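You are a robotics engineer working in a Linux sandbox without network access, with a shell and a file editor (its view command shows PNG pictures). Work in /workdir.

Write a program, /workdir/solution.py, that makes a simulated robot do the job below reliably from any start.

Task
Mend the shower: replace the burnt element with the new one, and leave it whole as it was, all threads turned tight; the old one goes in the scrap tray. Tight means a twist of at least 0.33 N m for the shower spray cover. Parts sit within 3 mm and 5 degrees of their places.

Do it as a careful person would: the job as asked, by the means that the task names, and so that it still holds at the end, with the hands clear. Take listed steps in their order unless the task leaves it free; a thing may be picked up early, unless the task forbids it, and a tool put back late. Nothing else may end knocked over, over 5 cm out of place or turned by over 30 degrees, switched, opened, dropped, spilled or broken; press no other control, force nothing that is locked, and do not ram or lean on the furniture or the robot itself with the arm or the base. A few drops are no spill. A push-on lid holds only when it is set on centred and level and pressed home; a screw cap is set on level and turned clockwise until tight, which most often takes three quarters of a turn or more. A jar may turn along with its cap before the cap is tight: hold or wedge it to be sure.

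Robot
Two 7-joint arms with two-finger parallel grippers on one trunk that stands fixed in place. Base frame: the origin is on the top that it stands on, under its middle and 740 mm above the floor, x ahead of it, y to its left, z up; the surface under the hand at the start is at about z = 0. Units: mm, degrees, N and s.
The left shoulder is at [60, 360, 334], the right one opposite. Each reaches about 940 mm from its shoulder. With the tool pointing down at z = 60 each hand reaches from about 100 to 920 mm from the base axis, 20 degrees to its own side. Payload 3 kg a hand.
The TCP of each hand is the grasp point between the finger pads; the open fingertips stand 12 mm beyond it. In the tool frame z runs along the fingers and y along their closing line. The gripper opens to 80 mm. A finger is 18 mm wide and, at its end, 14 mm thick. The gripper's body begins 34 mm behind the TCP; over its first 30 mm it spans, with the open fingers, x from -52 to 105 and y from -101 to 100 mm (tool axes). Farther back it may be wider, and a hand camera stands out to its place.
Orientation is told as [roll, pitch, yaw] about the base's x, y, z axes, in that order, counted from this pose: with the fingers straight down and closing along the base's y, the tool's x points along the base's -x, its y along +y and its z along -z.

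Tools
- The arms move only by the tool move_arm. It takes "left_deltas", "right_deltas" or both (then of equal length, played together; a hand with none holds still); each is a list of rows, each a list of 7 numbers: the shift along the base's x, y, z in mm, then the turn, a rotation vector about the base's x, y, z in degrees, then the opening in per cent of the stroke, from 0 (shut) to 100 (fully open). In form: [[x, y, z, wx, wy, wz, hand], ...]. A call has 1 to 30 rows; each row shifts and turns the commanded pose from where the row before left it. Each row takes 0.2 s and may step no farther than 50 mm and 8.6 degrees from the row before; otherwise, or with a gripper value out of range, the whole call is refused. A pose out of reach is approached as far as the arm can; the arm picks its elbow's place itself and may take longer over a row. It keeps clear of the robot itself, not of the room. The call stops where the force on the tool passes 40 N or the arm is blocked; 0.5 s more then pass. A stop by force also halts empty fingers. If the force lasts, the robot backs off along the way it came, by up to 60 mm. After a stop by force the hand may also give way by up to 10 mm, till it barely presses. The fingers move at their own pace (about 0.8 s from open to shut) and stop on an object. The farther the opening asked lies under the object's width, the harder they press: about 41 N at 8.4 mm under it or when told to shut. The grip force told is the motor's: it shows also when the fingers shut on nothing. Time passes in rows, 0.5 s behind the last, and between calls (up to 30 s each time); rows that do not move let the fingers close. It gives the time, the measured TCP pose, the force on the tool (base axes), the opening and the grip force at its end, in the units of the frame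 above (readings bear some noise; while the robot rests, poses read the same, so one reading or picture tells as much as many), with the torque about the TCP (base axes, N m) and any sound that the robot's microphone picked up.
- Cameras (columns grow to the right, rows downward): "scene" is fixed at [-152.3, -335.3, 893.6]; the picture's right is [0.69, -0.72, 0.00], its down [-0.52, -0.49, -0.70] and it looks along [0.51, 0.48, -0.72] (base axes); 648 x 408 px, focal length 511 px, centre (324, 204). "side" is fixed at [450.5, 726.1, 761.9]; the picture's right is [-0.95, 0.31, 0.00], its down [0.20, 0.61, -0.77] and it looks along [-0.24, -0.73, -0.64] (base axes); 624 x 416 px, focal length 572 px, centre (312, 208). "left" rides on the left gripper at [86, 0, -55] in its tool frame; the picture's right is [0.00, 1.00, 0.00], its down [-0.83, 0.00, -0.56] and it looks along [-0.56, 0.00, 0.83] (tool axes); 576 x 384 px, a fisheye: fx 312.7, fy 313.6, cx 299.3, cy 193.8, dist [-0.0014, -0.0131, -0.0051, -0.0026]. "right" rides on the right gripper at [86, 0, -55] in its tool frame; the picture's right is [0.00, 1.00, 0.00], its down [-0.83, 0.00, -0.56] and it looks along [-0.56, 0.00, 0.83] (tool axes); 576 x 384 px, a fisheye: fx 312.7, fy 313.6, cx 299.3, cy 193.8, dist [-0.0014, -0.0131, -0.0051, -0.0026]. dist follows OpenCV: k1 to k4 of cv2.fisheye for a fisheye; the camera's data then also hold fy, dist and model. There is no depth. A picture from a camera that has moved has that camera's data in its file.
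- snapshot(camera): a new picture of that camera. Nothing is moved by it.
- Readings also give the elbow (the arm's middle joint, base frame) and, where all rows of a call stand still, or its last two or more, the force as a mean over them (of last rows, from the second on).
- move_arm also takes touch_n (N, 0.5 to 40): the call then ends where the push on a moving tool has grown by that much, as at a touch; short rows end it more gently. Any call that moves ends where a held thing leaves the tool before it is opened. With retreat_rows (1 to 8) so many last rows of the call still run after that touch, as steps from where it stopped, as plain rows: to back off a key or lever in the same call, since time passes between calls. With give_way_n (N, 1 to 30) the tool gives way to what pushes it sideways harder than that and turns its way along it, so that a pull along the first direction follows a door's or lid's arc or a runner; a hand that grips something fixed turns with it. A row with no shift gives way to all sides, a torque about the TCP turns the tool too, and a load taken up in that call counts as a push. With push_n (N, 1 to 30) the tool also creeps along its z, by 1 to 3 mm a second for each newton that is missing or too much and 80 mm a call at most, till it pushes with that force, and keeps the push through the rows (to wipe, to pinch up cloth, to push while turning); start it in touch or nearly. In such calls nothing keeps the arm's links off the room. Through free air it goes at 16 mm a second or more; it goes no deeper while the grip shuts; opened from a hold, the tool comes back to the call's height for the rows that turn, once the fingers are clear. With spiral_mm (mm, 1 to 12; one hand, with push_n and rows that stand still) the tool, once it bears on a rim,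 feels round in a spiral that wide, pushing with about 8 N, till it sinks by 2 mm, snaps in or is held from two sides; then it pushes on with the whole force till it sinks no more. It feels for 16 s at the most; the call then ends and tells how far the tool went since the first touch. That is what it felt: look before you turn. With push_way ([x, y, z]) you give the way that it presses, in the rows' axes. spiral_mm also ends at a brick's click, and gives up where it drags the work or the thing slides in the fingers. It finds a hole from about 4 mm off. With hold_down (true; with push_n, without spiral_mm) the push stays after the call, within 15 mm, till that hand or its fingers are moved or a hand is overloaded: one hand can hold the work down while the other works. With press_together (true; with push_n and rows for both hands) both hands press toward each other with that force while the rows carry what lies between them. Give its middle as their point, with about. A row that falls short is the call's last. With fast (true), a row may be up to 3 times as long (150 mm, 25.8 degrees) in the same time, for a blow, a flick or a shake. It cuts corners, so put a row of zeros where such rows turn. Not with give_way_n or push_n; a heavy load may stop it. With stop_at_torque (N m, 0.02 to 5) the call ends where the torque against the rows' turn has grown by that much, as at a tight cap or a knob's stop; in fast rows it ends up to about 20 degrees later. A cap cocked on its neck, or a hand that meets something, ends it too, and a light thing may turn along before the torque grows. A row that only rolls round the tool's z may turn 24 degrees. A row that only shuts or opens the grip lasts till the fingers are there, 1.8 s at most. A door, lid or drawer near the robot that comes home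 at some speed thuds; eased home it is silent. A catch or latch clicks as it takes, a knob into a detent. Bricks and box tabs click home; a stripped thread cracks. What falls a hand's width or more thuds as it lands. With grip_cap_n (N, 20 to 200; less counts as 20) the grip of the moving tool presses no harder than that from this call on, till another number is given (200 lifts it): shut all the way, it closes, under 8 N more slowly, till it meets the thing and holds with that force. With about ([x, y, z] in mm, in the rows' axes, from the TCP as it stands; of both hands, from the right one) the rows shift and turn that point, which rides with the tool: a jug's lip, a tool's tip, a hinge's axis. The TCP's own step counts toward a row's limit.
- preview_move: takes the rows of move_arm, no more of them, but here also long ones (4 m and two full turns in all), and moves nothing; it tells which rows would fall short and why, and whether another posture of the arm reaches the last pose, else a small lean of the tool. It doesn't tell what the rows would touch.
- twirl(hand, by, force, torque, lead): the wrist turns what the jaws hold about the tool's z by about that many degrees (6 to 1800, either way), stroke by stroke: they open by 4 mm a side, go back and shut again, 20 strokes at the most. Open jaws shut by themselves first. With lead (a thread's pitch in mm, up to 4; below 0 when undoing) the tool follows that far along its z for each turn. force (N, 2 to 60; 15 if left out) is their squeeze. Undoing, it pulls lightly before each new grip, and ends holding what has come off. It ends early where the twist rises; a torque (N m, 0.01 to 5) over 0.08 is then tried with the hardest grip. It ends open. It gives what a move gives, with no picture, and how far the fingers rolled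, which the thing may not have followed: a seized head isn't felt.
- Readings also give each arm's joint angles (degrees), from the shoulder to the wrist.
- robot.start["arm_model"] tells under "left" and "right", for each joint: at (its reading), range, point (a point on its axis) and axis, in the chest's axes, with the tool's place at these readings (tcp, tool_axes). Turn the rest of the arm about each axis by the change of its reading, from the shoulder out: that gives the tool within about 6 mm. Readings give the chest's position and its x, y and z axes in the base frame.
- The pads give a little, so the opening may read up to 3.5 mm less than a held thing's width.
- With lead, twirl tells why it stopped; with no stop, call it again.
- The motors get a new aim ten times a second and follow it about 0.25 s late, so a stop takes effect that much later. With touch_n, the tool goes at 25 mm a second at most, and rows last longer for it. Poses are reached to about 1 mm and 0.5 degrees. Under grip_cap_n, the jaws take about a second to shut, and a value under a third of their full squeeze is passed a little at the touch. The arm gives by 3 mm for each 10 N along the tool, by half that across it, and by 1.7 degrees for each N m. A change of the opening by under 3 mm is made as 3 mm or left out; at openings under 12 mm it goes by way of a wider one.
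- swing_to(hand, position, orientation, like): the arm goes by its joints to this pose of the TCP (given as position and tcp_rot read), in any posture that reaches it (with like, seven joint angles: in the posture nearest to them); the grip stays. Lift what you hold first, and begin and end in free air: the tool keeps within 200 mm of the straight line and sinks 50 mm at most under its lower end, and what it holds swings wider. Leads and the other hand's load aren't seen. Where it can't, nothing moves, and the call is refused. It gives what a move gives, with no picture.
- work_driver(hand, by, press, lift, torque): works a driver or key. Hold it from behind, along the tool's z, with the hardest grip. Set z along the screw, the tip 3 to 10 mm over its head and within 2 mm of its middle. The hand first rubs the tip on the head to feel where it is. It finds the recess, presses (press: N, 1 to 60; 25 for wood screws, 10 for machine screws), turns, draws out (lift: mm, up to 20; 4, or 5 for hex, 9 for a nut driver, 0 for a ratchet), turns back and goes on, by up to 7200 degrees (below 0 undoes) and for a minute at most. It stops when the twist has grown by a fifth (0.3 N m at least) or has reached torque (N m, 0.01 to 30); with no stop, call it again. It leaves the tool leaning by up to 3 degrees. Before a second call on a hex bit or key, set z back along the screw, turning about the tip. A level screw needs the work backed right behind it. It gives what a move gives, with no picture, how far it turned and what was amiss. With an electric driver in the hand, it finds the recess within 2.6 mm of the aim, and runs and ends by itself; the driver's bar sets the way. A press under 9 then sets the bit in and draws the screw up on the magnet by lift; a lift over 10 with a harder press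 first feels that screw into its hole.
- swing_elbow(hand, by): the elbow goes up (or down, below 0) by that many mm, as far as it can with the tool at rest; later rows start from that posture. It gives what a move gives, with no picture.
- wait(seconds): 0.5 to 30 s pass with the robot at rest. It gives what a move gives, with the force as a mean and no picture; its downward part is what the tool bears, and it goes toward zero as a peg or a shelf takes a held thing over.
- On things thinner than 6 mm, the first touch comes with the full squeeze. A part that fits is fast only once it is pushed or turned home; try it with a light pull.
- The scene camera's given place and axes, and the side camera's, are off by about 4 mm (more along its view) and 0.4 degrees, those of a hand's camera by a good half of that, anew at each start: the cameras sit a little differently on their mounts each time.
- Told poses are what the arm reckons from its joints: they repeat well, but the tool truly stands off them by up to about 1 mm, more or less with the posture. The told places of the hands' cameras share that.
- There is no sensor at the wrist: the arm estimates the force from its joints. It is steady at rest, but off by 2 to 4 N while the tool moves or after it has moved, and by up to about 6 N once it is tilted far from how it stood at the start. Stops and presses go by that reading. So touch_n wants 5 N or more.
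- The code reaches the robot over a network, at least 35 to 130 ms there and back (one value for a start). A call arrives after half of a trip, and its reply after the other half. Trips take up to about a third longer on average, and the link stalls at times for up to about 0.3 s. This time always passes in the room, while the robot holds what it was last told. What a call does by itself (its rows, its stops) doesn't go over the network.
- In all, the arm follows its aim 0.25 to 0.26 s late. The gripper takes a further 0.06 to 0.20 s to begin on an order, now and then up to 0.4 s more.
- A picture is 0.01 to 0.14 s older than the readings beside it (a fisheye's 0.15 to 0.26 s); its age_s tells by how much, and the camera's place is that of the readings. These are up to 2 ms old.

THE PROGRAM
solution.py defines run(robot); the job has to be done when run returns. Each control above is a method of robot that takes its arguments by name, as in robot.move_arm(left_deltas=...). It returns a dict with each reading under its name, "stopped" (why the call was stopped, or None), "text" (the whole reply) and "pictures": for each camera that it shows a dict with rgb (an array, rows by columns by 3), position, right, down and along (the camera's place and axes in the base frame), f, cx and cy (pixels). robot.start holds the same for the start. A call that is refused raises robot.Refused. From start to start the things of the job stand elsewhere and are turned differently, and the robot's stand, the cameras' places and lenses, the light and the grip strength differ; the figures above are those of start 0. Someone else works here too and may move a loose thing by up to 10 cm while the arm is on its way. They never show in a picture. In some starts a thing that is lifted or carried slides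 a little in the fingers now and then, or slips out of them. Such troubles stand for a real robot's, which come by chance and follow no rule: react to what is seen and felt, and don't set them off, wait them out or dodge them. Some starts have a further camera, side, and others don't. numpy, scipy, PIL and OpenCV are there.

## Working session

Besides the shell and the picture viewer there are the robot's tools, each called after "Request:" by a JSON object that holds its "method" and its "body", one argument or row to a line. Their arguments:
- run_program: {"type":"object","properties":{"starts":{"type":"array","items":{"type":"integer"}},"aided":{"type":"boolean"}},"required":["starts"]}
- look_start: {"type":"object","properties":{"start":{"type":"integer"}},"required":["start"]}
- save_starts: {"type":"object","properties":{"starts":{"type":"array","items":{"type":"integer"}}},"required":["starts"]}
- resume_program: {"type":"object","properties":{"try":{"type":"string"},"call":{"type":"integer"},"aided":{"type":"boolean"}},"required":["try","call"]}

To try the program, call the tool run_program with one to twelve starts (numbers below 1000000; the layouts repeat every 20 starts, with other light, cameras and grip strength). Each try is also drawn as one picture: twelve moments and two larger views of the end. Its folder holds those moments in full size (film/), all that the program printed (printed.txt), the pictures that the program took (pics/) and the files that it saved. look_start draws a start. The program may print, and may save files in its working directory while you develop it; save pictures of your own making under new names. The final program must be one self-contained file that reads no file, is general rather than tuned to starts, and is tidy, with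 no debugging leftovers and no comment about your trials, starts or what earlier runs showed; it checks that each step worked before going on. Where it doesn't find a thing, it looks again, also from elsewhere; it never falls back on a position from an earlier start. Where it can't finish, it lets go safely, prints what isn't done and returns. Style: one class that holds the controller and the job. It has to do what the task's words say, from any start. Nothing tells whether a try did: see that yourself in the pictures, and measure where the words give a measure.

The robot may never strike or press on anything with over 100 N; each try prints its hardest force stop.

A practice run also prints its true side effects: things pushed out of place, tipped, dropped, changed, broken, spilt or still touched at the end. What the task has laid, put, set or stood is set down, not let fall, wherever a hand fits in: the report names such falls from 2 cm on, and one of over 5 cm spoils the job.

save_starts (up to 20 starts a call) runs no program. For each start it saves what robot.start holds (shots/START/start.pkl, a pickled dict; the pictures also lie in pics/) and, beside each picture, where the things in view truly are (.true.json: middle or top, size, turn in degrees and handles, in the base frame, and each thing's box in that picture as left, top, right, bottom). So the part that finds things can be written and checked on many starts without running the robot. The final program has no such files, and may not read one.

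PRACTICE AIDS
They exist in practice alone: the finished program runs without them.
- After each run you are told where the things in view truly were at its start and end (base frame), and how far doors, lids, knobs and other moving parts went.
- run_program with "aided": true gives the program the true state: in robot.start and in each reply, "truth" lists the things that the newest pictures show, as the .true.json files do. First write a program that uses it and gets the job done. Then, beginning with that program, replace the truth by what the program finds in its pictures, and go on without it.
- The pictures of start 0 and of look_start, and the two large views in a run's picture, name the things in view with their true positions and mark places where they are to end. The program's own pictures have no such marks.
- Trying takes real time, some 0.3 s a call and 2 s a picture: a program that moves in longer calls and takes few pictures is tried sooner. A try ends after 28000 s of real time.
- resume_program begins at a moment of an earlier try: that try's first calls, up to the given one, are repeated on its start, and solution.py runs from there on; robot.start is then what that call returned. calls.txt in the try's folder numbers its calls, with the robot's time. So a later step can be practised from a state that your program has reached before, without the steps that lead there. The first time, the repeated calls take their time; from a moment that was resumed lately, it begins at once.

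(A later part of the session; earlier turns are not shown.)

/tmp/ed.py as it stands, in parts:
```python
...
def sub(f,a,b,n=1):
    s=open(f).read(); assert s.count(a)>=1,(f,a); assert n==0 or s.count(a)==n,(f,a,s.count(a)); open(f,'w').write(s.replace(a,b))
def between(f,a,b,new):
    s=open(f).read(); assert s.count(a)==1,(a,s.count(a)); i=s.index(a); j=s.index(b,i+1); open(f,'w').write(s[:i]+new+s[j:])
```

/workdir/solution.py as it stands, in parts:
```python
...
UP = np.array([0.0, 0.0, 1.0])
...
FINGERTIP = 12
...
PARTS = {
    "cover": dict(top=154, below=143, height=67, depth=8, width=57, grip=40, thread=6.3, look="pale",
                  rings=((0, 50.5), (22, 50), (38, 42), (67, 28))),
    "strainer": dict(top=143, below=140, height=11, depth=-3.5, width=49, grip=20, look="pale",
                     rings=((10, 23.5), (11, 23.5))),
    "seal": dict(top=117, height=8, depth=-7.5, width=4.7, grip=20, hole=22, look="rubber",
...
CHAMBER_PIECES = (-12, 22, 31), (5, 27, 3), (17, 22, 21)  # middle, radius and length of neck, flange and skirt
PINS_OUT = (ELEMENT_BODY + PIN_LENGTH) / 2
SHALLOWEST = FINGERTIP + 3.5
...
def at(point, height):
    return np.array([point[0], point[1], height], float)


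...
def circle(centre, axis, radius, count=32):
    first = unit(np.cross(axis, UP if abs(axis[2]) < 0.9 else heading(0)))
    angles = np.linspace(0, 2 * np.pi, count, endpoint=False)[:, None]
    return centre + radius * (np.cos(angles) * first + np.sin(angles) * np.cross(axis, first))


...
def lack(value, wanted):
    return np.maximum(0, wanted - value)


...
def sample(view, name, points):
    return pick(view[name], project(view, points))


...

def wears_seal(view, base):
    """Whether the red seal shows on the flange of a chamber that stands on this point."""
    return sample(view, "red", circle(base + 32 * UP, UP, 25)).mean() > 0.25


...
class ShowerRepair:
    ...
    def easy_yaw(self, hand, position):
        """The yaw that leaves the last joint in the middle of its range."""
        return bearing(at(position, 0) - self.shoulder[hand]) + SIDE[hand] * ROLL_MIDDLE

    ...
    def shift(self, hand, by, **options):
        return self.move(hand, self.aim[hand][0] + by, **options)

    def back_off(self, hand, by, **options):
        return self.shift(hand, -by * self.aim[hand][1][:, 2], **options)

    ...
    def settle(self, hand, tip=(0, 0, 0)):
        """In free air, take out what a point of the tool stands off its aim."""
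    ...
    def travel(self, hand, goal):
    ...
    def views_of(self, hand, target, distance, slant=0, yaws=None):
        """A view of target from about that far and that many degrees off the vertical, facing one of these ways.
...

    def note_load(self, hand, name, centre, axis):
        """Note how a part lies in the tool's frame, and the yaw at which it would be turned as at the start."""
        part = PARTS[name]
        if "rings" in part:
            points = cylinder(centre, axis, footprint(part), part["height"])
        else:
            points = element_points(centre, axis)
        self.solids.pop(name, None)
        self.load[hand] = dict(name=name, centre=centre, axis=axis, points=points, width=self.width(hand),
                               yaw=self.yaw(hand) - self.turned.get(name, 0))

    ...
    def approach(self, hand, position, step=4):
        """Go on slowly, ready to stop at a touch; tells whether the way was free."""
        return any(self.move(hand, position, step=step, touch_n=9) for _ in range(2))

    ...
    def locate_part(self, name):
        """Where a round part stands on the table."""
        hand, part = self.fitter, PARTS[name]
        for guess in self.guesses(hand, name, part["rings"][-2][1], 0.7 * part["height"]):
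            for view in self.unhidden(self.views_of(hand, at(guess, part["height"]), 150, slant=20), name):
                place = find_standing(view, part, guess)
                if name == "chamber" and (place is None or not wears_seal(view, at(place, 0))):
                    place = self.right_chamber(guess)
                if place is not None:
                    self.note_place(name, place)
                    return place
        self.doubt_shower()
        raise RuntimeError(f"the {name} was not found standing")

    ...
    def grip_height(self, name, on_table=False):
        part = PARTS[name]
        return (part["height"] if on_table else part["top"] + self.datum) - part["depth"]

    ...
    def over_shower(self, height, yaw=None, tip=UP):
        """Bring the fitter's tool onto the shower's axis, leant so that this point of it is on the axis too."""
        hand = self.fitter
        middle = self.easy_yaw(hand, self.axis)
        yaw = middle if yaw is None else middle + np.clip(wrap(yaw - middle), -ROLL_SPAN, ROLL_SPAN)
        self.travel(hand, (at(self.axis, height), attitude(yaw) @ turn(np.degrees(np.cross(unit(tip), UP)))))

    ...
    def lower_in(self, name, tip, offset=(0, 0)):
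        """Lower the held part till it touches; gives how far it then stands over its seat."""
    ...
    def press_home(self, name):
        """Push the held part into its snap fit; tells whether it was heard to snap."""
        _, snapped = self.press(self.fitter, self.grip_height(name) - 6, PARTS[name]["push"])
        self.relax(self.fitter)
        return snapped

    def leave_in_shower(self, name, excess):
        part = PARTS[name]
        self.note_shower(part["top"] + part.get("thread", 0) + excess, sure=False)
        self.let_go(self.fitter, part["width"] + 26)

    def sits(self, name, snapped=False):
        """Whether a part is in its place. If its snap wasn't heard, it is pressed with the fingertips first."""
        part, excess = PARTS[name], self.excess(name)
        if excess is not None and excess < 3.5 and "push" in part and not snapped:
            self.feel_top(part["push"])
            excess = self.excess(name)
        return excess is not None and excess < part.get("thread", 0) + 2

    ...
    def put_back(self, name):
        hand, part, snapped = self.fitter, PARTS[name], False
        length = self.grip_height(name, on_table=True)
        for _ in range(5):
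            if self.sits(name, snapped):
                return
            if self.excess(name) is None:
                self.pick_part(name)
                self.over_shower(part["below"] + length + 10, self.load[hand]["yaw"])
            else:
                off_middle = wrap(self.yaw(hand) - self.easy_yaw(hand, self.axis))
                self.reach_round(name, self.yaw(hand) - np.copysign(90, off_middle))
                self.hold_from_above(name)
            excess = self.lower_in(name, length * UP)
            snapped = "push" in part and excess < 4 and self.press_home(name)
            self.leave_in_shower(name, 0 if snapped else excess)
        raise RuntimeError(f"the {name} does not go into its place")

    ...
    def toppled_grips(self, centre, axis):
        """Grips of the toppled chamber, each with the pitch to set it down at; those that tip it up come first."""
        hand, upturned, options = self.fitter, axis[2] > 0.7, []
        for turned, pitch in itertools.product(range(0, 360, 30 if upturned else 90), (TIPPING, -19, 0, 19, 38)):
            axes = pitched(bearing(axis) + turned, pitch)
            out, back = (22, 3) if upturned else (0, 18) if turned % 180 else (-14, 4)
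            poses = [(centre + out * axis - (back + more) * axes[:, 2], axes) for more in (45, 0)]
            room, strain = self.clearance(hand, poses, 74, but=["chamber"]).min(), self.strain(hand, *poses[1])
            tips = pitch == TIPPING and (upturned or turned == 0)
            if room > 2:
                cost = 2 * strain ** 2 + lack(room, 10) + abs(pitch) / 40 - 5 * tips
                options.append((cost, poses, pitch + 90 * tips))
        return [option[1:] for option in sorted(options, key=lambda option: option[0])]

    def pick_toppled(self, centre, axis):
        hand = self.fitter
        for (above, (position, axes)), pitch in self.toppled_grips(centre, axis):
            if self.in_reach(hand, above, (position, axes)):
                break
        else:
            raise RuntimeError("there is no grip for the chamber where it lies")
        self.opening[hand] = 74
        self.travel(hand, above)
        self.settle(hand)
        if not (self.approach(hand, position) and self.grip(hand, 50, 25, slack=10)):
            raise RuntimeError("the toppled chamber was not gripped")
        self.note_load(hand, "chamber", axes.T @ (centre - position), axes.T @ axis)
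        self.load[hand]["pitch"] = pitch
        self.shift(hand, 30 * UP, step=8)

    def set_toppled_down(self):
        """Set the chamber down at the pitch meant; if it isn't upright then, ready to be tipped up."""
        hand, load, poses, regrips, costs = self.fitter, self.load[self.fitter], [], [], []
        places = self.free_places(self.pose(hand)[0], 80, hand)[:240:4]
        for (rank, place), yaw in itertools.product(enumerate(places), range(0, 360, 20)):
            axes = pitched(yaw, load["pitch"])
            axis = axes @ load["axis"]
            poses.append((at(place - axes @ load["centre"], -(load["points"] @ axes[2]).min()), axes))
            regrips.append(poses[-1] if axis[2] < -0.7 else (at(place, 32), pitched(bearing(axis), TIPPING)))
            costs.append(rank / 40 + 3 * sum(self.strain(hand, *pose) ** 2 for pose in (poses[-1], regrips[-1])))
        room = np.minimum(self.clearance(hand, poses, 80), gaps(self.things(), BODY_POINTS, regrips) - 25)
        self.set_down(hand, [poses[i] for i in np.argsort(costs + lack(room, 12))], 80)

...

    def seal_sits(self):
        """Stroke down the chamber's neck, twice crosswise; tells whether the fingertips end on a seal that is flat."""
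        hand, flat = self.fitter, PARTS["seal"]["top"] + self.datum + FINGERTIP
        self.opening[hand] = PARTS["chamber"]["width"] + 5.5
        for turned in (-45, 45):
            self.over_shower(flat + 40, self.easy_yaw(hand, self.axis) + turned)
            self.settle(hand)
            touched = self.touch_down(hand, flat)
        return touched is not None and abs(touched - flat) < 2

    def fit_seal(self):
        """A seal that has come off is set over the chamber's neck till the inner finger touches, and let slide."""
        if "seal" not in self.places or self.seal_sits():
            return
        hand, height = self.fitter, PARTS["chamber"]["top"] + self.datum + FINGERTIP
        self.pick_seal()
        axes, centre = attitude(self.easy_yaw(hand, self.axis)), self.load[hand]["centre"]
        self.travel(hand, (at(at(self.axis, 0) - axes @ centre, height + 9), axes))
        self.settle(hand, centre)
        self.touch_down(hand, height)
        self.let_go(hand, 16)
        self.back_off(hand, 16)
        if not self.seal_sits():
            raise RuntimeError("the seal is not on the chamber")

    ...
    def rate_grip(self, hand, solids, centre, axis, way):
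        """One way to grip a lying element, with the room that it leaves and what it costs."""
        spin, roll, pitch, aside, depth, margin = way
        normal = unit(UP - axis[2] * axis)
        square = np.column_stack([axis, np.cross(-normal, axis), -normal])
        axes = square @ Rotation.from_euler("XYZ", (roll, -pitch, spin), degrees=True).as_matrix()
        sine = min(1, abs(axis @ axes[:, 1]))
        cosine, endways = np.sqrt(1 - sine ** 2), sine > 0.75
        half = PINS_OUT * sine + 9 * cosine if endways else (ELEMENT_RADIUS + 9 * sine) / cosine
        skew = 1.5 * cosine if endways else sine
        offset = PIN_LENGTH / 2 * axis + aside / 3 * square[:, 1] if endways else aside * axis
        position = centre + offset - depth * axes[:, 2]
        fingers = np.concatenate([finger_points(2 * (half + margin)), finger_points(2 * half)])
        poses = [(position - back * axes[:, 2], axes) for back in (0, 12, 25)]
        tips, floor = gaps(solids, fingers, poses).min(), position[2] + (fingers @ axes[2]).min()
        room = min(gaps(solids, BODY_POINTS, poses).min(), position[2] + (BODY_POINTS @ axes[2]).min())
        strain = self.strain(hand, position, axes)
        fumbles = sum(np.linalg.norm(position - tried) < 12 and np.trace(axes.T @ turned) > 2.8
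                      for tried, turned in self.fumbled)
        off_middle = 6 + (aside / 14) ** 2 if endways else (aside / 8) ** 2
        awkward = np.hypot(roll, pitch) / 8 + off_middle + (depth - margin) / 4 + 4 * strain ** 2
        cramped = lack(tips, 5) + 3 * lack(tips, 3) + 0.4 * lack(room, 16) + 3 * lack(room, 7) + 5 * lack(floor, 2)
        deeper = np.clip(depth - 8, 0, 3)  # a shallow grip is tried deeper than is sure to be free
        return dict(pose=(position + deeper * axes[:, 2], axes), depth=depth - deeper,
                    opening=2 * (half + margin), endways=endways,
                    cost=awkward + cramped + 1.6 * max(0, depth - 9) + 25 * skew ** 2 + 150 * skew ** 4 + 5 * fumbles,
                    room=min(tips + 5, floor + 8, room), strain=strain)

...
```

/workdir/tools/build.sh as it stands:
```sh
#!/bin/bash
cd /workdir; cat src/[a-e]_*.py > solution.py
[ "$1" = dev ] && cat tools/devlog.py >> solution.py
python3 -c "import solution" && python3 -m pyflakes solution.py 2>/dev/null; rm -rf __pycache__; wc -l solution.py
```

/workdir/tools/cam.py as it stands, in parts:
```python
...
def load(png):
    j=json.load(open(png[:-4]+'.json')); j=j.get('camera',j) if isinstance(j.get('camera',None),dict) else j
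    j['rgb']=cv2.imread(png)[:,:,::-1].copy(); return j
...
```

```bash
cd /workdir; sed -n '861,990p' runs/059_start5/log.txt | grep -v "arc(\|^ *T \|press(\|press ->\|approach" | sed "s/ J\[[^]]*\]//" | cut -c1-150 | awk '!(/ n3  t/ && /w43/)'
```

```text
    !! RuntimeError: a part had clung to the fingers
  withdraw()
    #377 move_ l n2  t521 [274.7,-99.0,133.1] [-0.8,-0.5,-109.7] F[-2.61,2.05,0.52] w79.6 g0.1 
    #378 move_ l n2  t522 [274.7,-99.0,133.0] [-0.8,-0.5,-109.7] F[-2.6,1.96,0.38] w79.6 g0.1 
    #379 move_ l n3  t523 [276.0,-99.1,158.9] [-1.2,-0.4,-109.8] F[2.1,1.4,-0.1] w79.9 g0.0 
    #381 move_ l n2  t524 [275.6,-99.6,213.4] [-1.1,-0.4,-109.8] F[1.7,-0.7,1.0] w79.9 g0.0 
    #382 move_ l n14  t528 [517.1,256.4,304.2] [-0.4,0.1,-56.2] F[1.8,0.0,0.5] w79.9 g0.0 
    #383 move_ l n12  t531 [429.8,590.0,394.1] [0.1,-0.3,-9.9] F[1.5,0.3,0.2] w79.9 g0.0 
    #384 move_ r n2  t532 [429.8,-590.2,393.2] [-0.1,-0.2,9.7] F[-0.24,-0.83,-0.1] w70.9 g0.0 
    #385 move_ r n2  t533 [429.8,-590.2,393.1] [-0.1,-0.2,9.7] F[-0.22,-0.84,-0.12] w79.9 g0.1 
  put_back(chamber)
    sits(chamber, False)
      feel_top()
        over_shower(208.20, -10.00)
          #386 move_ l n14  t537 [504.2,195.3,302.4] [0.3,0.0,-9.9] F[1.4,0.4,0.0] w79.9 g0.1 
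          #387 move_ l n12  t540 [273.8,-99.8,208.8] [0.2,0.1,-9.7] F[2.9,0.5,1.0] w79.9 g0.1 
        #388 move_ l n1 grip_cap_n=20 t542 [274.6,-99.8,208.8] [0.1,0.1,-9.7] F[2.18,0.3,0.72] w43.6 g19.6 
        touch_down(left, 192.20, 104.20)
            #389 move_ l n5 touch_n=9 t544 [274.5,-100.0,195.7] [0.1,0.2,-9.7] F[2.3,0.9,1.8] w43.6 g20.1 
            #398 move_ l n26 touch_n=9 t557 [274.7,-99.9,132.9] [0.1,0.2,-9.7] F[0.3,0.6,1.7] w43.6 g19.0 {'stopped': "stopped in row 20 (left hand): 
            #399 move_ l n9 touch_n=9 t558 [274.6,-100.0,132.9] [0.2,0.2,-9.7] F[0.0,0.2,2.2] w43.6 g19.6 {'stopped': "stopped in row 3 (left hand): t
          #403 move_ l n1  t562 [274.5,-100.1,132.8] [0.2,0.1,-9.7] F[-0.5,0.8,4.3] w43.6 g19.5 
        touch_down -> 132.70
        #404 move_ l n2  t564 [274.5,-100.1,132.7] [0.1,0.2,-9.7] F[0.04,-0.17,2.03] w48.2 g0.1 
        #405 move_ l n2  t565 [274.1,-100.9,132.9] [0.1,0.1,-9.7] F[0.2,-2.15,1.66] w79.6 g0.0 
        doubt_shower()
        !! RuntimeError: a part had clung to the fingers
      !! RuntimeError: a part had clung to the fingers
    !! RuntimeError: a part had clung to the fingers
  withdraw()
    #406 move_ l n2  t566 [274.1,-100.9,132.9] [0.1,0.1,-9.7] F[0.27,-3.18,1.53] w79.6 g0.1 
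    #407 move_ l n2  t567 [274.1,-100.9,132.9] [0.1,0.1,-9.7] F[0.21,-3.2,1.5] w79.6 g0.0 
    #408 move_ l n3  t568 [273.7,-99.7,160.0] [0.1,0.2,-9.7] F[2.2,-0.2,0.3] w79.9 g0.0 
    #410 move_ l n2  t569 [274.4,-100.3,214.3] [0.1,0.1,-9.7] F[0.8,1.1,0.0] w79.9 g0.1 
    #411 move_ l n14  t572 [516.7,255.7,301.0] [-0.2,0.3,-9.9] F[2.0,-0.5,1.5] w79.9 g0.1 
    #412 move_ l n12  t576 [430.5,589.7,395.0] [-0.2,-0.1,-10.1] F[3.4,-0.3,1.3] w79.9 g0.0 
    #413 move_ r n2  t576 [429.8,-590.2,393.1] [-0.1,-0.2,9.7] F[-0.73,-0.96,-0.16] w79.9 g0.0 
    #414 move_ r n2  t577 [429.8,-590.2,393.1] [-0.1,-0.2,9.7] F[-0.7,-0.95,-0.16] w79.9 g0.1 
  put_back(chamber)
    sits(chamber, False)
      feel_top()
        over_shower(208.20, -10.00)
          #415 move_ l n14  t581 [504.6,195.1,301.7] [0.0,0.1,-9.9] F[2.0,1.9,2.0] w79.9 g0.0 
          #416 move_ l n12  t584 [274.0,-99.4,207.4] [0.0,0.0,-9.9] F[2.2,1.0,0.6] w79.9 g0.1 
        #417 move_ l n1 grip_cap_n=20 t588 [274.1,-99.2,206.9] [0.0,0.0,-10.0] F[2.15,1.19,0.6] w0.0 g21.7 
        #418 move_ l n1  t589 [274.1,-99.2,207.9] [0.0,0.0,-10.0] F[2.0,0.8,0.8] w0.0 g22.6 
        #419 move_ l n1  t590 [274.8,-99.7,207.8] [0.0,0.0,-9.9] F[1.4,0.3,0.8] w0.0 g22.4 
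        touch_down(left, 192.20, 104.20)
            #420 move_ l n5 touch_n=9 t591 [274.5,-99.1,195.5] [0.0,0.0,-10.0] F[1.3,-1.5,1.9] w0.0 g22.5 
            #421 move_ l n3  t592 [274.6,-99.1,195.7] [0.0,0.0,-10.0] F[1.32,-1.48,1.92] w0.0 g22.7 
            #422 move_ l n3  t593 [274.7,-99.2,193.6] [0.0,0.0,-10.0] F[1.82,-1.27,2.0] w0.0 g22.8 
            #423 move_ l n3  t595 [274.7,-99.1,192.7] [0.0,0.0,-10.0] F[1.93,-0.66,2.44] w0.0 g22.4 
            #424 move_ l n3  t596 [275.0,-99.3,190.9] [0.0,0.0,-10.0] F[2.35,-0.7,2.69] w0.0 g22.3 
            #425 move_ l n3  t597 [275.1,-99.4,189.5] [0.0,0.0,-10.0] F[2.0,-0.56,2.71] w0.0 g21.7 
            #426 move_ l n3  t598 [275.3,-99.6,188.0] [0.0,0.0,-10.0] F[2.14,-0.14,2.45] w0.0 g22.8 
            #427 move_ l n3  t599 [275.2,-99.6,186.5] [0.0,0.0,-10.0] F[2.86,0.39,2.74] w0.0 g23.1 
            #428 move_ l n3  t600 [275.2,-99.7,185.2] [0.0,0.0,-10.0] F[2.28,0.1,2.69] w0.0 g22.8 
            #429 move_ l n26 touch_n=9 t604 [275.0,-99.6,153.5] [0.0,0.0,-10.0] F[0.7,1.3,3.1] w0.0 g22.3 {'stopped': "stopped in row 12 (left hand): 
            #430 move_ l n16 touch_n=9 t604 [275.3,-100.1,153.3] [0.0,0.0,-10.0] F[0.9,0.5,3.2] w0.0 g22.5 {'stopped': "stopped in row 3 (left hand): 
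            #431 move_ l n3  t606 [274.2,-99.5,153.5] [0.0,0.0,-10.0] F[0.98,0.7,2.4] w0.0 g23.0 
            #432 move_ l n3  t607 [275.1,-99.5,153.4] [-0.1,0.0,-10.0] F[0.1,0.98,6.05] w0.0 g22.7 
            #433 move_ l n3  t608 [275.1,-100.0,153.4] [0.0,0.0,-10.0] F[-0.24,2.17,9.53] w0.0 g22.8 
          #434 move_ l n1  t609 [274.7,-99.4,153.4] [0.0,0.0,-10.0] F[1.4,-0.1,2.5] w0.0 g22.3 
        touch_down -> 153.40
        #435 move_ l n1  t610 [274.5,-98.9,169.6] [0.0,0.0,-10.0] F[1.9,0.5,0.9] w0.0 g22.1 
      feel_top(36)
        over_shower(169.40, -10.00)
          #436 move_ l n1  t610 [274.3,-99.0,169.4] [0.0,0.0,-10.0] F[1.8,0.4,0.9] w0.0 g22.2 
        #437 move_ l n1 grip_cap_n=20 t611 [274.3,-99.0,169.4] [0.0,0.0,-10.0] F[1.77,0.45,0.96] w0.0 g22.4 
        touch_down(left, 153.40, 104.20)
            #438 move_ l n5 touch_n=9 t613 [274.5,-99.4,156.2] [0.0,0.0,-10.0] F[2.3,-0.6,0.8] w0.0 g22.3 
            #439 move_ l n3  t614 [274.5,-99.4,156.4] [0.0,0.0,-10.0] F[2.22,-0.61,0.79] w0.0 g22.5 
            #440 move_ l n3  t615 [274.5,-99.3,154.6] [0.0,0.0,-10.0] F[2.11,0.11,1.0] w0.0 g22.6 
            #441 move_ l n3  t616 [274.6,-99.1,153.4] [0.0,0.0,-10.0] F[2.13,0.71,1.64] w0.0 g23.2 
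            #442 move_ l n3  t617 [274.8,-99.6,153.3] [0.0,0.0,-10.0] F[1.63,1.54,5.89] w0.0 g22.6 
          #443 move_ l n1  t618 [274.5,-99.2,153.4] [0.0,0.0,-10.0] F[1.7,0.7,1.2] w0.0 g22.7 
        touch_down -> 153.30
          #444 move_ l n3  t619 [274.5,-99.3,153.5] [0.0,0.0,-10.0] F[1.61,0.71,1.26] w0.0 g22.5 
          #445 move_ l n3  t620 [274.9,-100.0,153.3] [0.0,0.0,-10.0] F[1.42,1.51,6.0] w0.0 g22.8 
          #446 move_ l n3  t621 [274.7,-100.1,153.3] [-0.1,-0.1,-10.0] F[2.17,1.01,8.14] w0.0 g23.0 
          #447 move_ l n3  t622 [274.9,-100.3,153.2] [-0.1,-0.2,-10.0] F[1.39,2.23,12.87] w0.0 g22.6 
          #448 move_ l n3  t624 [275.2,-100.2,153.1] [-0.1,-0.1,-10.0] F[0.12,2.51,15.72] w0.0 g23.6 
          #449 move_ l n3  t625 [275.2,-100.2,153.1] [-0.2,-0.2,-10.0] F[1.09,2.71,17.86] w0.0 g22.5 
          #450 move_ l n3  t626 [275.3,-100.3,152.9] [-0.2,-0.2,-10.0] F[0.87,2.55,22.09] w0.0 g22.8 
          #451 move_ l n3  t627 [274.9,-99.8,151.9] [-0.2,-0.2,-10.0] F[-0.87,4.96,23.44] w0.0 g22.3 {'heard': 'snap'}
        #452 move_ l n1  t628 [274.4,-98.8,167.4] [0.0,0.0,-10.0] F[2.1,-0.2,-0.3] w0.0 g22.3 
    sits -> True
attempt -> True
attempt(<bound method _wrap.<locals>.g of <<run_path>.ShowerRepair object at 0x7f91a23bd6a0>>, 5)
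  fit_seal()
```

```bash
cd /workdir; grep -n "press_home(chamber" -A 32 runs/058_start183/log.txt | grep -v "arc(\|^ *T " | sed "s/ J\[[^]]*\]//" | cut -c1-170 | tail -24
```

```text
886-          #371 move_ r n3  t556 [275.4,100.4,133.4] [-0.2,0.0,110.0] F[-3.02,-0.04,19.26] w42.2 g17.7 
887-          #372 move_ r n3  t558 [275.2,100.3,133.3] [-0.4,0.0,110.0] F[-1.71,0.29,20.89] w42.2 g18.8 
888-          #373 move_ r n3  t558 [275.3,99.6,131.5] [-0.8,0.2,110.0] F[-1.95,-2.33,21.63] w42.2 g18.0 {'stopped': 'stopped in row 3 (right hand): the force on the tool
889-        press -> (36, True)
890-        #374 move_ r n1  t559 [275.3,99.6,131.6] [-0.7,0.2,110.1] F[-4.12,-1.02,3.18] w42.2 g17.8 
891-      press_home -> True
892-      leave_in_shower(chamber, 0)
893-        #375 move_ r n2  t560 [273.3,99.0,131.6] [-0.9,0.2,110.1] F[-8.47,-3.78,3.01] w45.8 g0.1 
894-        #376 move_ r n2  t563 [264.0,95.3,131.0] [-1.4,0.3,110.4] F[-19.47,-10.33,4.92] w66.1 g0.1 
895-      sits(chamber, True)
896-        feel_top()
897-          over_shower(168.70, 110.40)
899-            #377 move_ r n2  t564 [275.6,100.6,180.4] [-0.7,-0.1,109.9] F[-0.8,0.3,-1.4] w70.0 g0.1 {'heard': 'pop'}
900-            #378 move_ r n2  t564 [286.1,104.7,180.8] [1.0,-0.5,109.9] F[-2.0,1.2,0.5] w70.0 g0.1 
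901-            #379 move_ r n1  t565 [286.2,104.6,169.0] [1.0,-0.5,109.9] F[-0.5,0.8,1.7] w70.0 g0.0 
902-          #380 move_ r n1 grip_cap_n=20 t571 [285.4,104.1,169.3] [1.4,-0.3,109.9] F[-3.8,0.15,0.84] w48.0 g18.1 
903-          touch_down(right, 152.70, 104.70)
904-            approach(right, [274.7 99.7 155.7], step=3)
905-              #381 move_ r n5 touch_n=9 t572 [283.4,104.1,160.6] [1.7,-0.2,110.0] F[-1.6,0.0,2.2] w42.7 g17.4 {'stopped': "stopped in row 5 (right hand): the force on
906-              #382 move_ r n4 touch_n=9 t574 [274.1,100.4,155.5] [1.7,-0.3,110.0] F[-1.0,1.0,0.9] w42.2 g17.1 
907-            approach -> True
908-            press(right, 146.70, 4.50)
909-              #383 move_ r n3  t575 [274.2,100.2,155.3] [1.7,-0.3,110.0] F[-0.96,0.94,0.76] w42.2 g17.1 
910-              #384 move_ r n3  t576 [274.2,100.1,154.1] [1.7,-0.3,110.0] F[-0.73,0.46,0.47] w42.2 g17.5 
```

```bash
cd /workdir; for d in runs/0[345]*; do [ -f $d/log.txt ] || continue; awk -v d=$d '/feel_top\(3[46]\)/{f=1; s=$1} f&&/#/{ match($0,/F\[[^]]*\]/); split(substr($0,RSTART+2,RLENGTH-3),a,","); x=sprintf("%.0f",a[3]); if ($0~/stopped/) x=x"STOP"; if ($0~/snap/) x=x"s"; s=s" "x} /sits ->/{if(f) print d, s, $3; f=0}' $d/log.txt; done | cut -c6-150; echo; for d in runs/0[34]*; do [ -f $d/log.txt ] || continue; awk -v d=$d '/press_home\(chamber\)/{f=1; s=""} f&&/#/{ if ($0~/stopped/) s=s"STOP"; if ($0~/snap/) s=s"s";} /press_home ->/{if(f) print s; f=0}' $d/log.txt; done | sort | uniq -c; for d in runs/0[345]*; do [ -f $d/log.txt ] || continue; awk -v d=$d '/press_home\(new/{f=1; s=""} f&&/#/{ if ($0~/stopped/) s=s"STOP"; if ($0~/snap/) s=s"s";} /press_home ->/{if(f) print s; f=0}' $d/log.txt; done | sort | uniq -c
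```

```text
059_start5 feel_top(36) 1 1 1 1 1 2 6 1 1 6 8 13 16 18 22 23s -0 True

      2 STOPs
     48 s
     65 s
```

```bash
cd /workdir; for d in runs/0[34]*; do [ -f $d/log.txt ] || continue; if grep -A 30 "press_home(chamber" $d/log.txt | grep -q "passed its limit"; then echo == $d; grep -A 40 "press_home(chamber" $d/log.txt | grep -v "held\|arc(" | grep -A 12 "passed its limit" | sed "s/ J\[[^]]*\]//" | cut -c1-140; fi; done; grep -n "#13[0-6] " runs/029_start52/log.txt | cut -c1-200
```

```text
== runs/033_start74
          #333 move_ l n3  t541 [225.4,-52.8,129.6] [0.0,-0.3,-83.0] F[0.3,-0.2,1.7] w43.4 g19.7 {'stopped': 'stopped in row 2 (left hand): 
        press -> (36, True)
        #334 move_ l n1  t541 [225.4,-52.8,129.6] [0.0,-0.3,-83.0] F[0.6,-0.39,1.51] w43.2 g20.3 
      press_home -> True
      leave_in_shower(chamber, 0)
        #335 move_ l n2  t543 [225.4,-52.7,129.5] [0.0,-0.3,-83.0] F[-0.16,-0.01,1.51] w69.1 g0.1 
      sits(chamber, True)
        feel_top()
          over_shower(168.40, -83.00)
            #336 move_ l n2  t544 [224.9,-52.1,178.8] [0.0,-0.4,-83.0] F[1.3,-1.9,-2.8] w69.1 g0.0 
            #337 move_ l n2  t545 [223.7,-50.8,178.4] [0.0,-0.3,-83.0] F[1.7,-2.9,-2.0] w69.1 g0.0 
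            #338 move_ l n1  t546 [224.5,-50.0,168.4] [0.0,-0.3,-83.0] F[-1.0,-2.0,-0.8] w69.1 g0.1 
          #339 move_ l n1 grip_cap_n=20 t549 [224.4,-50.1,168.2] [0.0,-0.3,-83.0] F[-1.0,-2.0,-0.83] w0.0 g15.4 
== runs/043_start142
          #380 move_ r n3  t555 [274.9,0.5,131.2] [-0.6,0.1,103.9] F[-3.05,-2.94,19.86] w42.2 g18.2 {'stopped': 'stopped in row 3 (right han
        press -> (36, True)
        #381 move_ r n1  t556 [274.9,0.5,131.2] [-0.6,0.1,103.9] F[-1.91,-2.53,-0.82] w42.2 g18.4 
      press_home -> True
      leave_in_shower(chamber, 0)
        #382 move_ r n2  t557 [275.0,0.5,131.1] [0.0,0.2,103.9] F[-1.94,-1.58,0.64] w47.2 g0.0 
        #383 move_ r n2  t558 [275.0,0.5,131.6] [0.0,0.2,103.9] F[-1.02,-0.87,0.54] w69.2 g0.1 
      sits(chamber, True)
        feel_top()
          over_shower(168.60, 103.90)
            #384 move_ r n2  t559 [275.0,0.3,180.0] [0.0,0.1,103.8] F[-0.2,1.0,-0.3] w69.2 g0.1 
            #385 move_ r n2  t560 [275.7,-0.3,180.5] [0.0,0.2,103.9] F[-0.3,0.8,-0.2] w69.2 g0.2 
            #386 move_ r n1  t561 [274.6,-0.4,168.9] [0.0,0.2,103.9] F[0.1,0.1,0.6] w69.2 g0.1 
292:              #130 move_ r n3  t204 [400.3,-539.9,48.0] [-0.2,0.0,17.4] F[-0.48,-0.71,1.97] w43.4 g30.6 J[-15,14,-9,157,13,9,-55] 
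293:              #131 move_ r n3  t205 [400.4,-540.1,46.9] [-0.2,0.0,17.4] F[0.76,-1.01,2.02] w43.4 g31.0 J[-16,14,-9,157,14,9,-55] 
294:              #132 move_ r n3  t206 [400.6,-540.2,46.8] [0.0,0.1,17.4] F[0.16,-0.88,7.43] w43.4 g31.3 J[-16,14,-9,157,14,9,-55] 
296:            #133 move_ r n1  t207 [400.6,-540.1,46.8] [-0.1,0.0,17.4] F[0.4,-0.9,5.0] w43.4 g31.8 J[-16,14,-9,157,14,9,-55] 
298:          #134 move_ r n2  t208 [400.7,-540.2,46.7] [0.0,0.1,17.4] F[0.31,-0.45,3.21] w80.0 g0.1 J[-16,14,-9,157,14,9,-55] 
299:          #135 move_ r n3  t210 [400.9,-539.9,75.8] [-0.1,0.0,17.4] F[-0.8,0.5,-0.3] w80.0 g0.1 J[-12,8,-14,158,8,14,-51] 
```

```bash
cd /workdir; cat runs/059_start2/printed.txt | cut -c1-200; grep -n "set_down(\|set_toppled\|touch_down ->\|!! Run\|pick_toppled\|put_down" runs/059_start2/log.txt | sed 's/  */ /g' | cut -c1-160 | sed -n '8,60p'; grep -n "def lack" -A4 src/a_geometry.py
```

```text
dropped in {'done': True, 'phase': 'off', 'when': 'off', 'row': 2} at [358.4, -132.3, 185.5] call 140
Setback: the chamber slipped out of the right hand
Setback: the chamber had toppled
Setback: the chamber slipped out of the right hand
Setback: the chamber did not meet the place meant for it
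Setback: the chamber did not meet the place meant for it
NOT DONE off
[('red ', [356.0, -591.0, 4.0], 0), ('blue', [379.0, 182.0, 47.0], 91)]
t 418.3 calls 301
350: !! RuntimeError: the chamber slipped out of the right hand
351: !! RuntimeError: the chamber slipped out of the right hand
393: pick_toppled([396.8 -146.3 26.1], [0.75 -0.64 0.16])
407: set_toppled_down()
408: set_down(right, <882>, 80)
456: touch_down -> 27.80
460: !! RuntimeError: the chamber had toppled
461: !! RuntimeError: the chamber had toppled
462: !! RuntimeError: the chamber had toppled
504: pick_toppled([561.4 -539.8 25.8], [-0.51 0.85 0.16])
521: set_toppled_down()
522: set_down(right, <882>, 80)
539: !! RuntimeError: the chamber slipped out of the right hand
540: !! RuntimeError: the chamber slipped out of the right hand
541: !! RuntimeError: the chamber slipped out of the right hand
542: !! RuntimeError: the chamber slipped out of the right hand
543: !! RuntimeError: the chamber slipped out of the right hand
634: pick_toppled([318.9 -662.1 27.4], [0.00 0.00 1.00])
651: set_toppled_down()
652: set_down(right, <882>, 80)
690: touch_down -> 47.20
691: !! RuntimeError: the chamber did not meet the place meant for it
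692: !! RuntimeError: the chamber did not meet the place meant for it
693: !! RuntimeError: the chamber did not meet the place meant for it
694: !! RuntimeError: the chamber did not meet the place meant for it
695: !! RuntimeError: the chamber did not meet the place meant for it
701: put_down(right)
702: set_toppled_down()
703: set_down(right, <882>, 80)
735: touch_down -> 46.90
736: !! RuntimeError: the chamber did not meet the place meant for it
737: !! RuntimeError: the chamber did not meet the place meant for it
738: !! RuntimeError: the chamber did not meet the place meant for it
739: !! RuntimeError: the chamber did not meet the place meant for it
126:def lack(value, wanted):
127-    return np.maximum(0, wanted - value)
128-
129-
130-def refine(cost, start, steps, limits=None):
```

```bash
cd /workdir; sed -n '651,735p' runs/059_start2/log.txt | grep -v "arc(\|press\|approach" | sed "s/ J\[[^]]*\]//; s/  */ /g" | cut -c1-150 | awk 'NR<22 || /held/==0' | head -50; python3 - <<'E'
import pickle
s=pickle.load(open('/workdir/runs/059_start2/states.pkl','rb'))
k=max(s); print(k, {a:(v.get('centre'),v.get('half'),v.get('top')) for a,v in s[k]['solids'].items() if a in('tray','strainer','cover','new element','body')})
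E
```

```text
 set_toppled_down()
 set_down(right, <882>, 80)
 #277 move_ r n2 t385 [317.9,-662.9,140.5] [0.0,-32.9,73.5] F[-2.4,1.0,-1.4] w42.9 g23.1 
 held blue heating chamber [318.0, -663.0, 116.0] t180
 #278 move_ r n14 t388 [546.0,-414.2,210.0] [-23.2,-1.1,99.8] F[-2.2,-1.0,-1.8] w42.9 g23.3 
 held blue heating chamber [556.0, -425.0, 191.0] t141
 #279 move_ r n14 t392 [524.7,-12.4,319.6] [-20.3,37.6,118.3] F[-2.2,0.4,1.2] w42.9 g22.9 
 held blue heating chamber [541.0, -29.0, 312.0] t107
 #280 move_ r n8 t394 [361.0,195.5,139.6] [0.1,56.9,140.2] F[-1.7,-1.4,1.1] w42.9 g23.3 
 held blue heating chamber [380.0, 180.0, 139.0] t90
 held blue heating chamber [380.0, 180.0, 139.0] t90
 #282 move_ r n2 t397 [361.6,195.2,55.3] [0.1,57.0,140.1] F[-1.6,-1.2,-2.1] w42.9 g23.6 
 held blue heating chamber [380.0, 179.0, 55.0] t90
 touch_down(right, 29.63, 21.63)
 #283 move_ r n8 touch_n=9 t398 [361.5,196.2,48.6] [0.2,56.5,140.3] F[-4.2,0.1,0.1] w42.9 g22.9 {'stopped': "stopped in row 5 (right hand): the force 
 held blue heating chamber [380.0, 180.0, 48.0] t91
 #284 move_ r n6 touch_n=9 t400 [361.2,196.1,48.6] [0.2,56.5,140.4] F[-4.4,-0.6,2.1] w42.9 g23.2 {'stopped': "stopped in row 3 (right hand): the force
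 held blue heating chamber [380.0, 180.0, 48.0] t91
 #285 move_ r n3 t401 [361.2,195.9,48.3] [0.2,56.4,140.3] F[-3.33,0.0,0.47] w42.9 g23.0 
 held blue heating chamber [380.0, 180.0, 48.0] t91
 #286 move_ r n3 t402 [361.3,196.1,47.8] [0.2,56.2,140.4] F[-3.29,-2.09,2.72] w42.9 g22.9 
 #287 move_ r n3 t403 [361.4,196.3,47.2] [0.2,55.9,140.5] F[-4.17,-2.48,7.44] w42.9 g23.7 
 #288 move_ r n1 t404 [361.4,196.4,47.7] [0.3,56.1,140.5] F[-5.2,-1.3,3.7] w42.9 g23.6 
 touch_down -> 47.20
 !! RuntimeError: the chamber did not meet the place meant for it
 !! RuntimeError: the chamber did not meet the place meant for it
 !! RuntimeError: the chamber did not meet the place meant for it
 !! RuntimeError: the chamber did not meet the place meant for it
 !! RuntimeError: the chamber did not meet the place meant for it
 withdraw()
 #289 move_ l n2 t405 [429.7,590.4,392.9] [0.0,0.1,-9.9] F[0.36,0.5,-0.96] w71.0 g0.1 
 #290 move_ l n2 t406 [429.7,590.4,392.9] [0.0,0.1,-9.9] F[0.37,0.53,-0.94] w80.1 g0.1 
 #291 move_ r n3 t407 [344.1,210.2,61.7] [0.3,56.8,140.3] F[-1.4,-0.2,-0.6] w42.9 g23.3 
 put_down(right)
 set_toppled_down()
 set_down(right, <882>, 80)
 #293 move_ r n1 t409 [344.3,210.2,84.2] [0.4,56.8,140.4] F[-1.6,0.6,0.1] w42.9 g22.8 
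 #294 move_ r n1 t410 [360.3,196.4,85.5] [-0.5,57.3,139.7] F[-3.3,0.8,-0.6] w42.9 g23.0 
 #295 move_ r n1 t411 [360.5,196.3,54.8] [-0.4,57.1,139.6] F[-2.7,-0.9,-0.9] w42.9 g22.9 
 touch_down(right, 29.63, 21.63)
 #296 move_ r n8 touch_n=9 t413 [360.8,196.8,48.3] [-0.5,56.4,139.7] F[-1.8,-0.4,3.5] w42.9 g23.1 {'stopped': "stopped in row 5 (right hand): the forc
 #297 move_ r n6 touch_n=9 t414 [360.3,197.3,47.4] [-0.2,55.9,139.8] F[-4.9,-2.3,3.8] w42.9 g23.3 {'stopped': "stopped in row 4 (right hand): the forc
 #298 move_ r n3 t415 [360.4,197.4,48.0] [-0.1,56.6,139.9] F[-3.47,0.08,5.69] w42.9 g23.5 
 #299 move_ r n3 t416 [360.4,197.2,47.5] [-0.2,56.4,139.7] F[-1.8,1.22,10.08] w42.9 g22.7 
 #300 move_ r n3 t418 [360.7,198.2,46.9] [-0.1,56.1,140.2] F[-3.55,-2.44,12.41] w42.9 g22.9 
 #301 move_ r n1 t418 [360.7,198.0,47.7] [0.0,56.5,140.1] F[-3.3,-0.7,8.0] w42.9 g23.3 
 touch_down -> 46.90
266 {'body': ([275.2548557456524, 0.4696317547819037], [51.0, 51.0], 97), 'tray': ([261.8975032409335, 183.89750324093347], [50.0, 60.0], 30), 'new element': ([194.69651487251323, -87.85903314444342], [27.0, 27.0], 30), 'cover': ([480.68306274414056, -479.36435546875], [50.5, 50.5], 67), 'strainer': ([418.4667037963867, 200.31325378417972], [28.0, 28.0], 11)}
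```

```bash
cd /workdir; cp -r src src_059; cat > /tmp/e.py <<'E'
exec(open('/workdir/tools/ed.py').read())
sub(E, '''        hand, part, snapped = self.fitter, PARTS[name], False
        length = self.grip_height(name, on_table=True)
        for _ in range(5):
            if self.sits(name, snapped):
''', '''        hand, part = self.fitter, PARTS[name]
        length = self.grip_height(name, on_table=True)
        for _ in range(5):
            if self.sits(name):
''')
sub(E, '''            excess = self.lower_in(name, length * UP)
            snapped = "push" in part and excess < 4 and self.press_home(name)
            self.leave_in_shower(name, 0 if snapped else excess)
''', '''            self.leave_in_shower(name, self.lower_in(name, length * UP))
''')
sub(E, '''"""Whether a part is in its place. If its snap wasn't heard, it is pressed with the fingertips first."""''',
 '''"""Whether a part is in its place. A push fit that hasn't snapped yet is pressed with the fingertips first."""''')
sub(E, '''        if excess is not None and excess < 3.5 and "push" in part and not snapped:''', '''        if excess is not None and excess < 4.3 and "push" in part and not snapped:''')
sub(E, '''                cost = 2 * strain ** 2 + lack(room, 10) + abs(pitch) / 40 - 5 * tips
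''', '''                cost = 2 * strain ** 2 + lack(room, 10) + abs(pitch) / 40 - 5 * tips + 8 * self.fumbles(*poses[1])
''')
sub(E, '''        self.opening[hand] = 74
        self.travel(hand, above)
''', '''        self.opening[hand] = 74
        self.fumbled.append((position, axes))
        self.travel(hand, above)
''')
sub(E, '''        self.load[hand]["pitch"] = pitch
        self.shift(hand, 30 * UP, step=8)
''', '''        self.load[hand]["pitch"] = pitch
        self.shift(hand, 30 * UP, step=8)
        self.fumbled.clear()
''')
sub(E, '''np.argsort(costs + lack(room, 12))], 80)''', '''np.argsort(costs + lack(room, 12) + 5 * lack(room, 4))], 80)''')
sub(E, '''        fumbles = sum(np.linalg.norm(position - tried) < 12 and np.trace(axes.T @ turned) > 2.8
                      for tried, turned in self.fumbled)
''', '''        fumbles = self.fumbles(position, axes)
''')
sub(D, '''    def note_load(self, hand, name, centre, axis):''', '''    def fumbles(self, position, axes):
        """How often a grip at about this pose has come to nothing."""
        return sum(np.linalg.norm(position - tried) < 12 and np.trace(axes.T @ turned) > 2.8
                   for tried, turned in self.fumbled)

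    def note_load(self, hand, name, centre, axis):''')
between(E, '    def seal_sits(self):', '    def fit_seal(self):', '''    def seal_sits(self):
        """Stroke down the chamber's neck, twice crosswise; tells whether it is free and the seal shows at its foot."""
        hand, top = self.fitter, at(self.axis, PARTS["seal"]["top"] + self.datum)
        self.opening[hand] = PARTS["chamber"]["width"] + 5.5
        for turned in (-45, 45):
            self.over_shower(top[2] + FINGERTIP + 40, self.easy_yaw(hand, self.axis) + turned)
            self.settle(hand)
            free = self.approach(hand, top + (FINGERTIP + 3) * UP, step=3)
        self.back_off(hand, 30, step=10)
        self.opening[hand] = 80
        return free and any(wears_seal(view, top) for view in self.views_of(hand, top, 150, slant=20))

''')
sub(C, '''def wears_seal(view, base):
    """Whether the red seal shows on the flange of a chamber that stands on this point."""
    return sample(view, "red", circle(base + 32 * UP, UP, 25)).mean() > 0.25''', '''def wears_seal(view, centre):
    """Whether the red seal shows round this point of the chamber's axis."""
    return sample(view, "red", circle(centre, UP, 25)).mean() > 0.25''')
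sub(E, 'not wears_seal(view, at(place, 0))', 'not wears_seal(view, at(place, SEAL_ON_CHAMBER))')
sub(A, 'PINS_OUT = ', 'SEAL_ON_CHAMBER = 32\nPINS_OUT = ')
E
cat tools/ed.py; python3 /tmp/e.py; diff -r src src_059 | head -120; tools/build.sh; awk 'length>120' solution.py
```

```text
import glob
A,B,C,D,E=[glob.glob(f'/workdir/src/{c}_*.py')[0] for c in 'abcde']
def sub(f,a,b,n=1):
    s=open(f).read(); assert s.count(a)>=1,(f,a); assert n==0 or s.count(a)==n,(f,a,s.count(a)); open(f,'w').write(s.replace(a,b))
def between(f,a,b,new):
    s=open(f).read(); assert s.count(a)==1,(a,s.count(a)); i=s.index(a); j=s.index(b,i+1); open(f,'w').write(s[:i]+new+s[j:])
diff -r src/a_geometry.py src_059/a_geometry.py
53d52
< SEAL_ON_CHAMBER = 32
diff -r src/c_finders.py src_059/c_finders.py
77,79c77,79
< def wears_seal(view, centre):
<     """Whether the red seal shows round this point of the chamber's axis."""
<     return sample(view, "red", circle(centre, UP, 25)).mean() > 0.25
---
> def wears_seal(view, base):
>     """Whether the red seal shows on the flange of a chamber that stands on this point."""
>     return sample(view, "red", circle(base + 32 * UP, UP, 25)).mean() > 0.25
diff -r src/d_control.py src_059/d_control.py
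286,290d285
<     def fumbles(self, position, axes):
<         """How often a grip at about this pose has come to nothing."""
<         return sum(np.linalg.norm(position - tried) < 12 and np.trace(axes.T @ turned) > 2.8
<                    for tried, turned in self.fumbled)
< 
diff -r src/e_job.py src_059/e_job.py
104c104
<                 if name == "chamber" and (place is None or not wears_seal(view, at(place, SEAL_ON_CHAMBER))):
---
>                 if name == "chamber" and (place is None or not wears_seal(view, at(place, 0))):
247c247
<         """Whether a part is in its place. A push fit that hasn't snapped yet is pressed with the fingertips first."""
---
>         """Whether a part is in its place. If its snap wasn't heard, it is pressed with the fingertips first."""
249c249
<         if excess is not None and excess < 4.3 and "push" in part and not snapped:
---
>         if excess is not None and excess < 3.5 and "push" in part and not snapped:
312c312
<         hand, part = self.fitter, PARTS[name]
---
>         hand, part, snapped = self.fitter, PARTS[name], False
315c315
<             if self.sits(name):
---
>             if self.sits(name, snapped):
324c324,326
<             self.leave_in_shower(name, self.lower_in(name, length * UP))
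---
>             excess = self.lower_in(name, length * UP)
>             snapped = "push" in part and excess < 4 and self.press_home(name)
>             self.leave_in_shower(name, 0 if snapped else excess)
354c356
<                 cost = 2 * strain ** 2 + lack(room, 10) + abs(pitch) / 40 - 5 * tips + 8 * self.fumbles(*poses[1])
---
>                 cost = 2 * strain ** 2 + lack(room, 10) + abs(pitch) / 40 - 5 * tips
366d367
<         self.fumbled.append((position, axes))
374d374
<         self.fumbled.clear()
387c387
<         self.set_down(hand, [poses[i] for i in np.argsort(costs + lack(room, 12) + 5 * lack(room, 4))], 80)
---
>         self.set_down(hand, [poses[i] for i in np.argsort(costs + lack(room, 12))], 80)
407,408c407,408
<         """Stroke down the chamber's neck, twice crosswise; tells whether it is free and the seal shows at its foot."""
<         hand, top = self.fitter, at(self.axis, PARTS["seal"]["top"] + self.datum)
---
>         """Stroke down the chamber's neck, twice crosswise; tells whether the fingertips end on a seal that is flat."""
>         hand, flat = self.fitter, PARTS["seal"]["top"] + self.datum + FINGERTIP
411c411
<             self.over_shower(top[2] + FINGERTIP + 40, self.easy_yaw(hand, self.axis) + turned)
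---
>             self.over_shower(flat + 40, self.easy_yaw(hand, self.axis) + turned)
413,416c413,414
<             free = self.approach(hand, top + (FINGERTIP + 3) * UP, step=3)
<         self.back_off(hand, 30, step=10)
<         self.opening[hand] = 80
<         return free and any(wears_seal(view, top) for view in self.views_of(hand, top, 150, slant=20))
---
>             touched = self.touch_down(hand, flat)
>         return touched is not None and abs(touched - flat) < 2
522c520,521
<         fumbles = self.fumbles(position, axes)
---
>         fumbles = sum(np.linalg.norm(position - tried) < 12 and np.trace(axes.T @ turned) > 2.8
>                       for tried, turned in self.fumbled)
1761 solution.py
```

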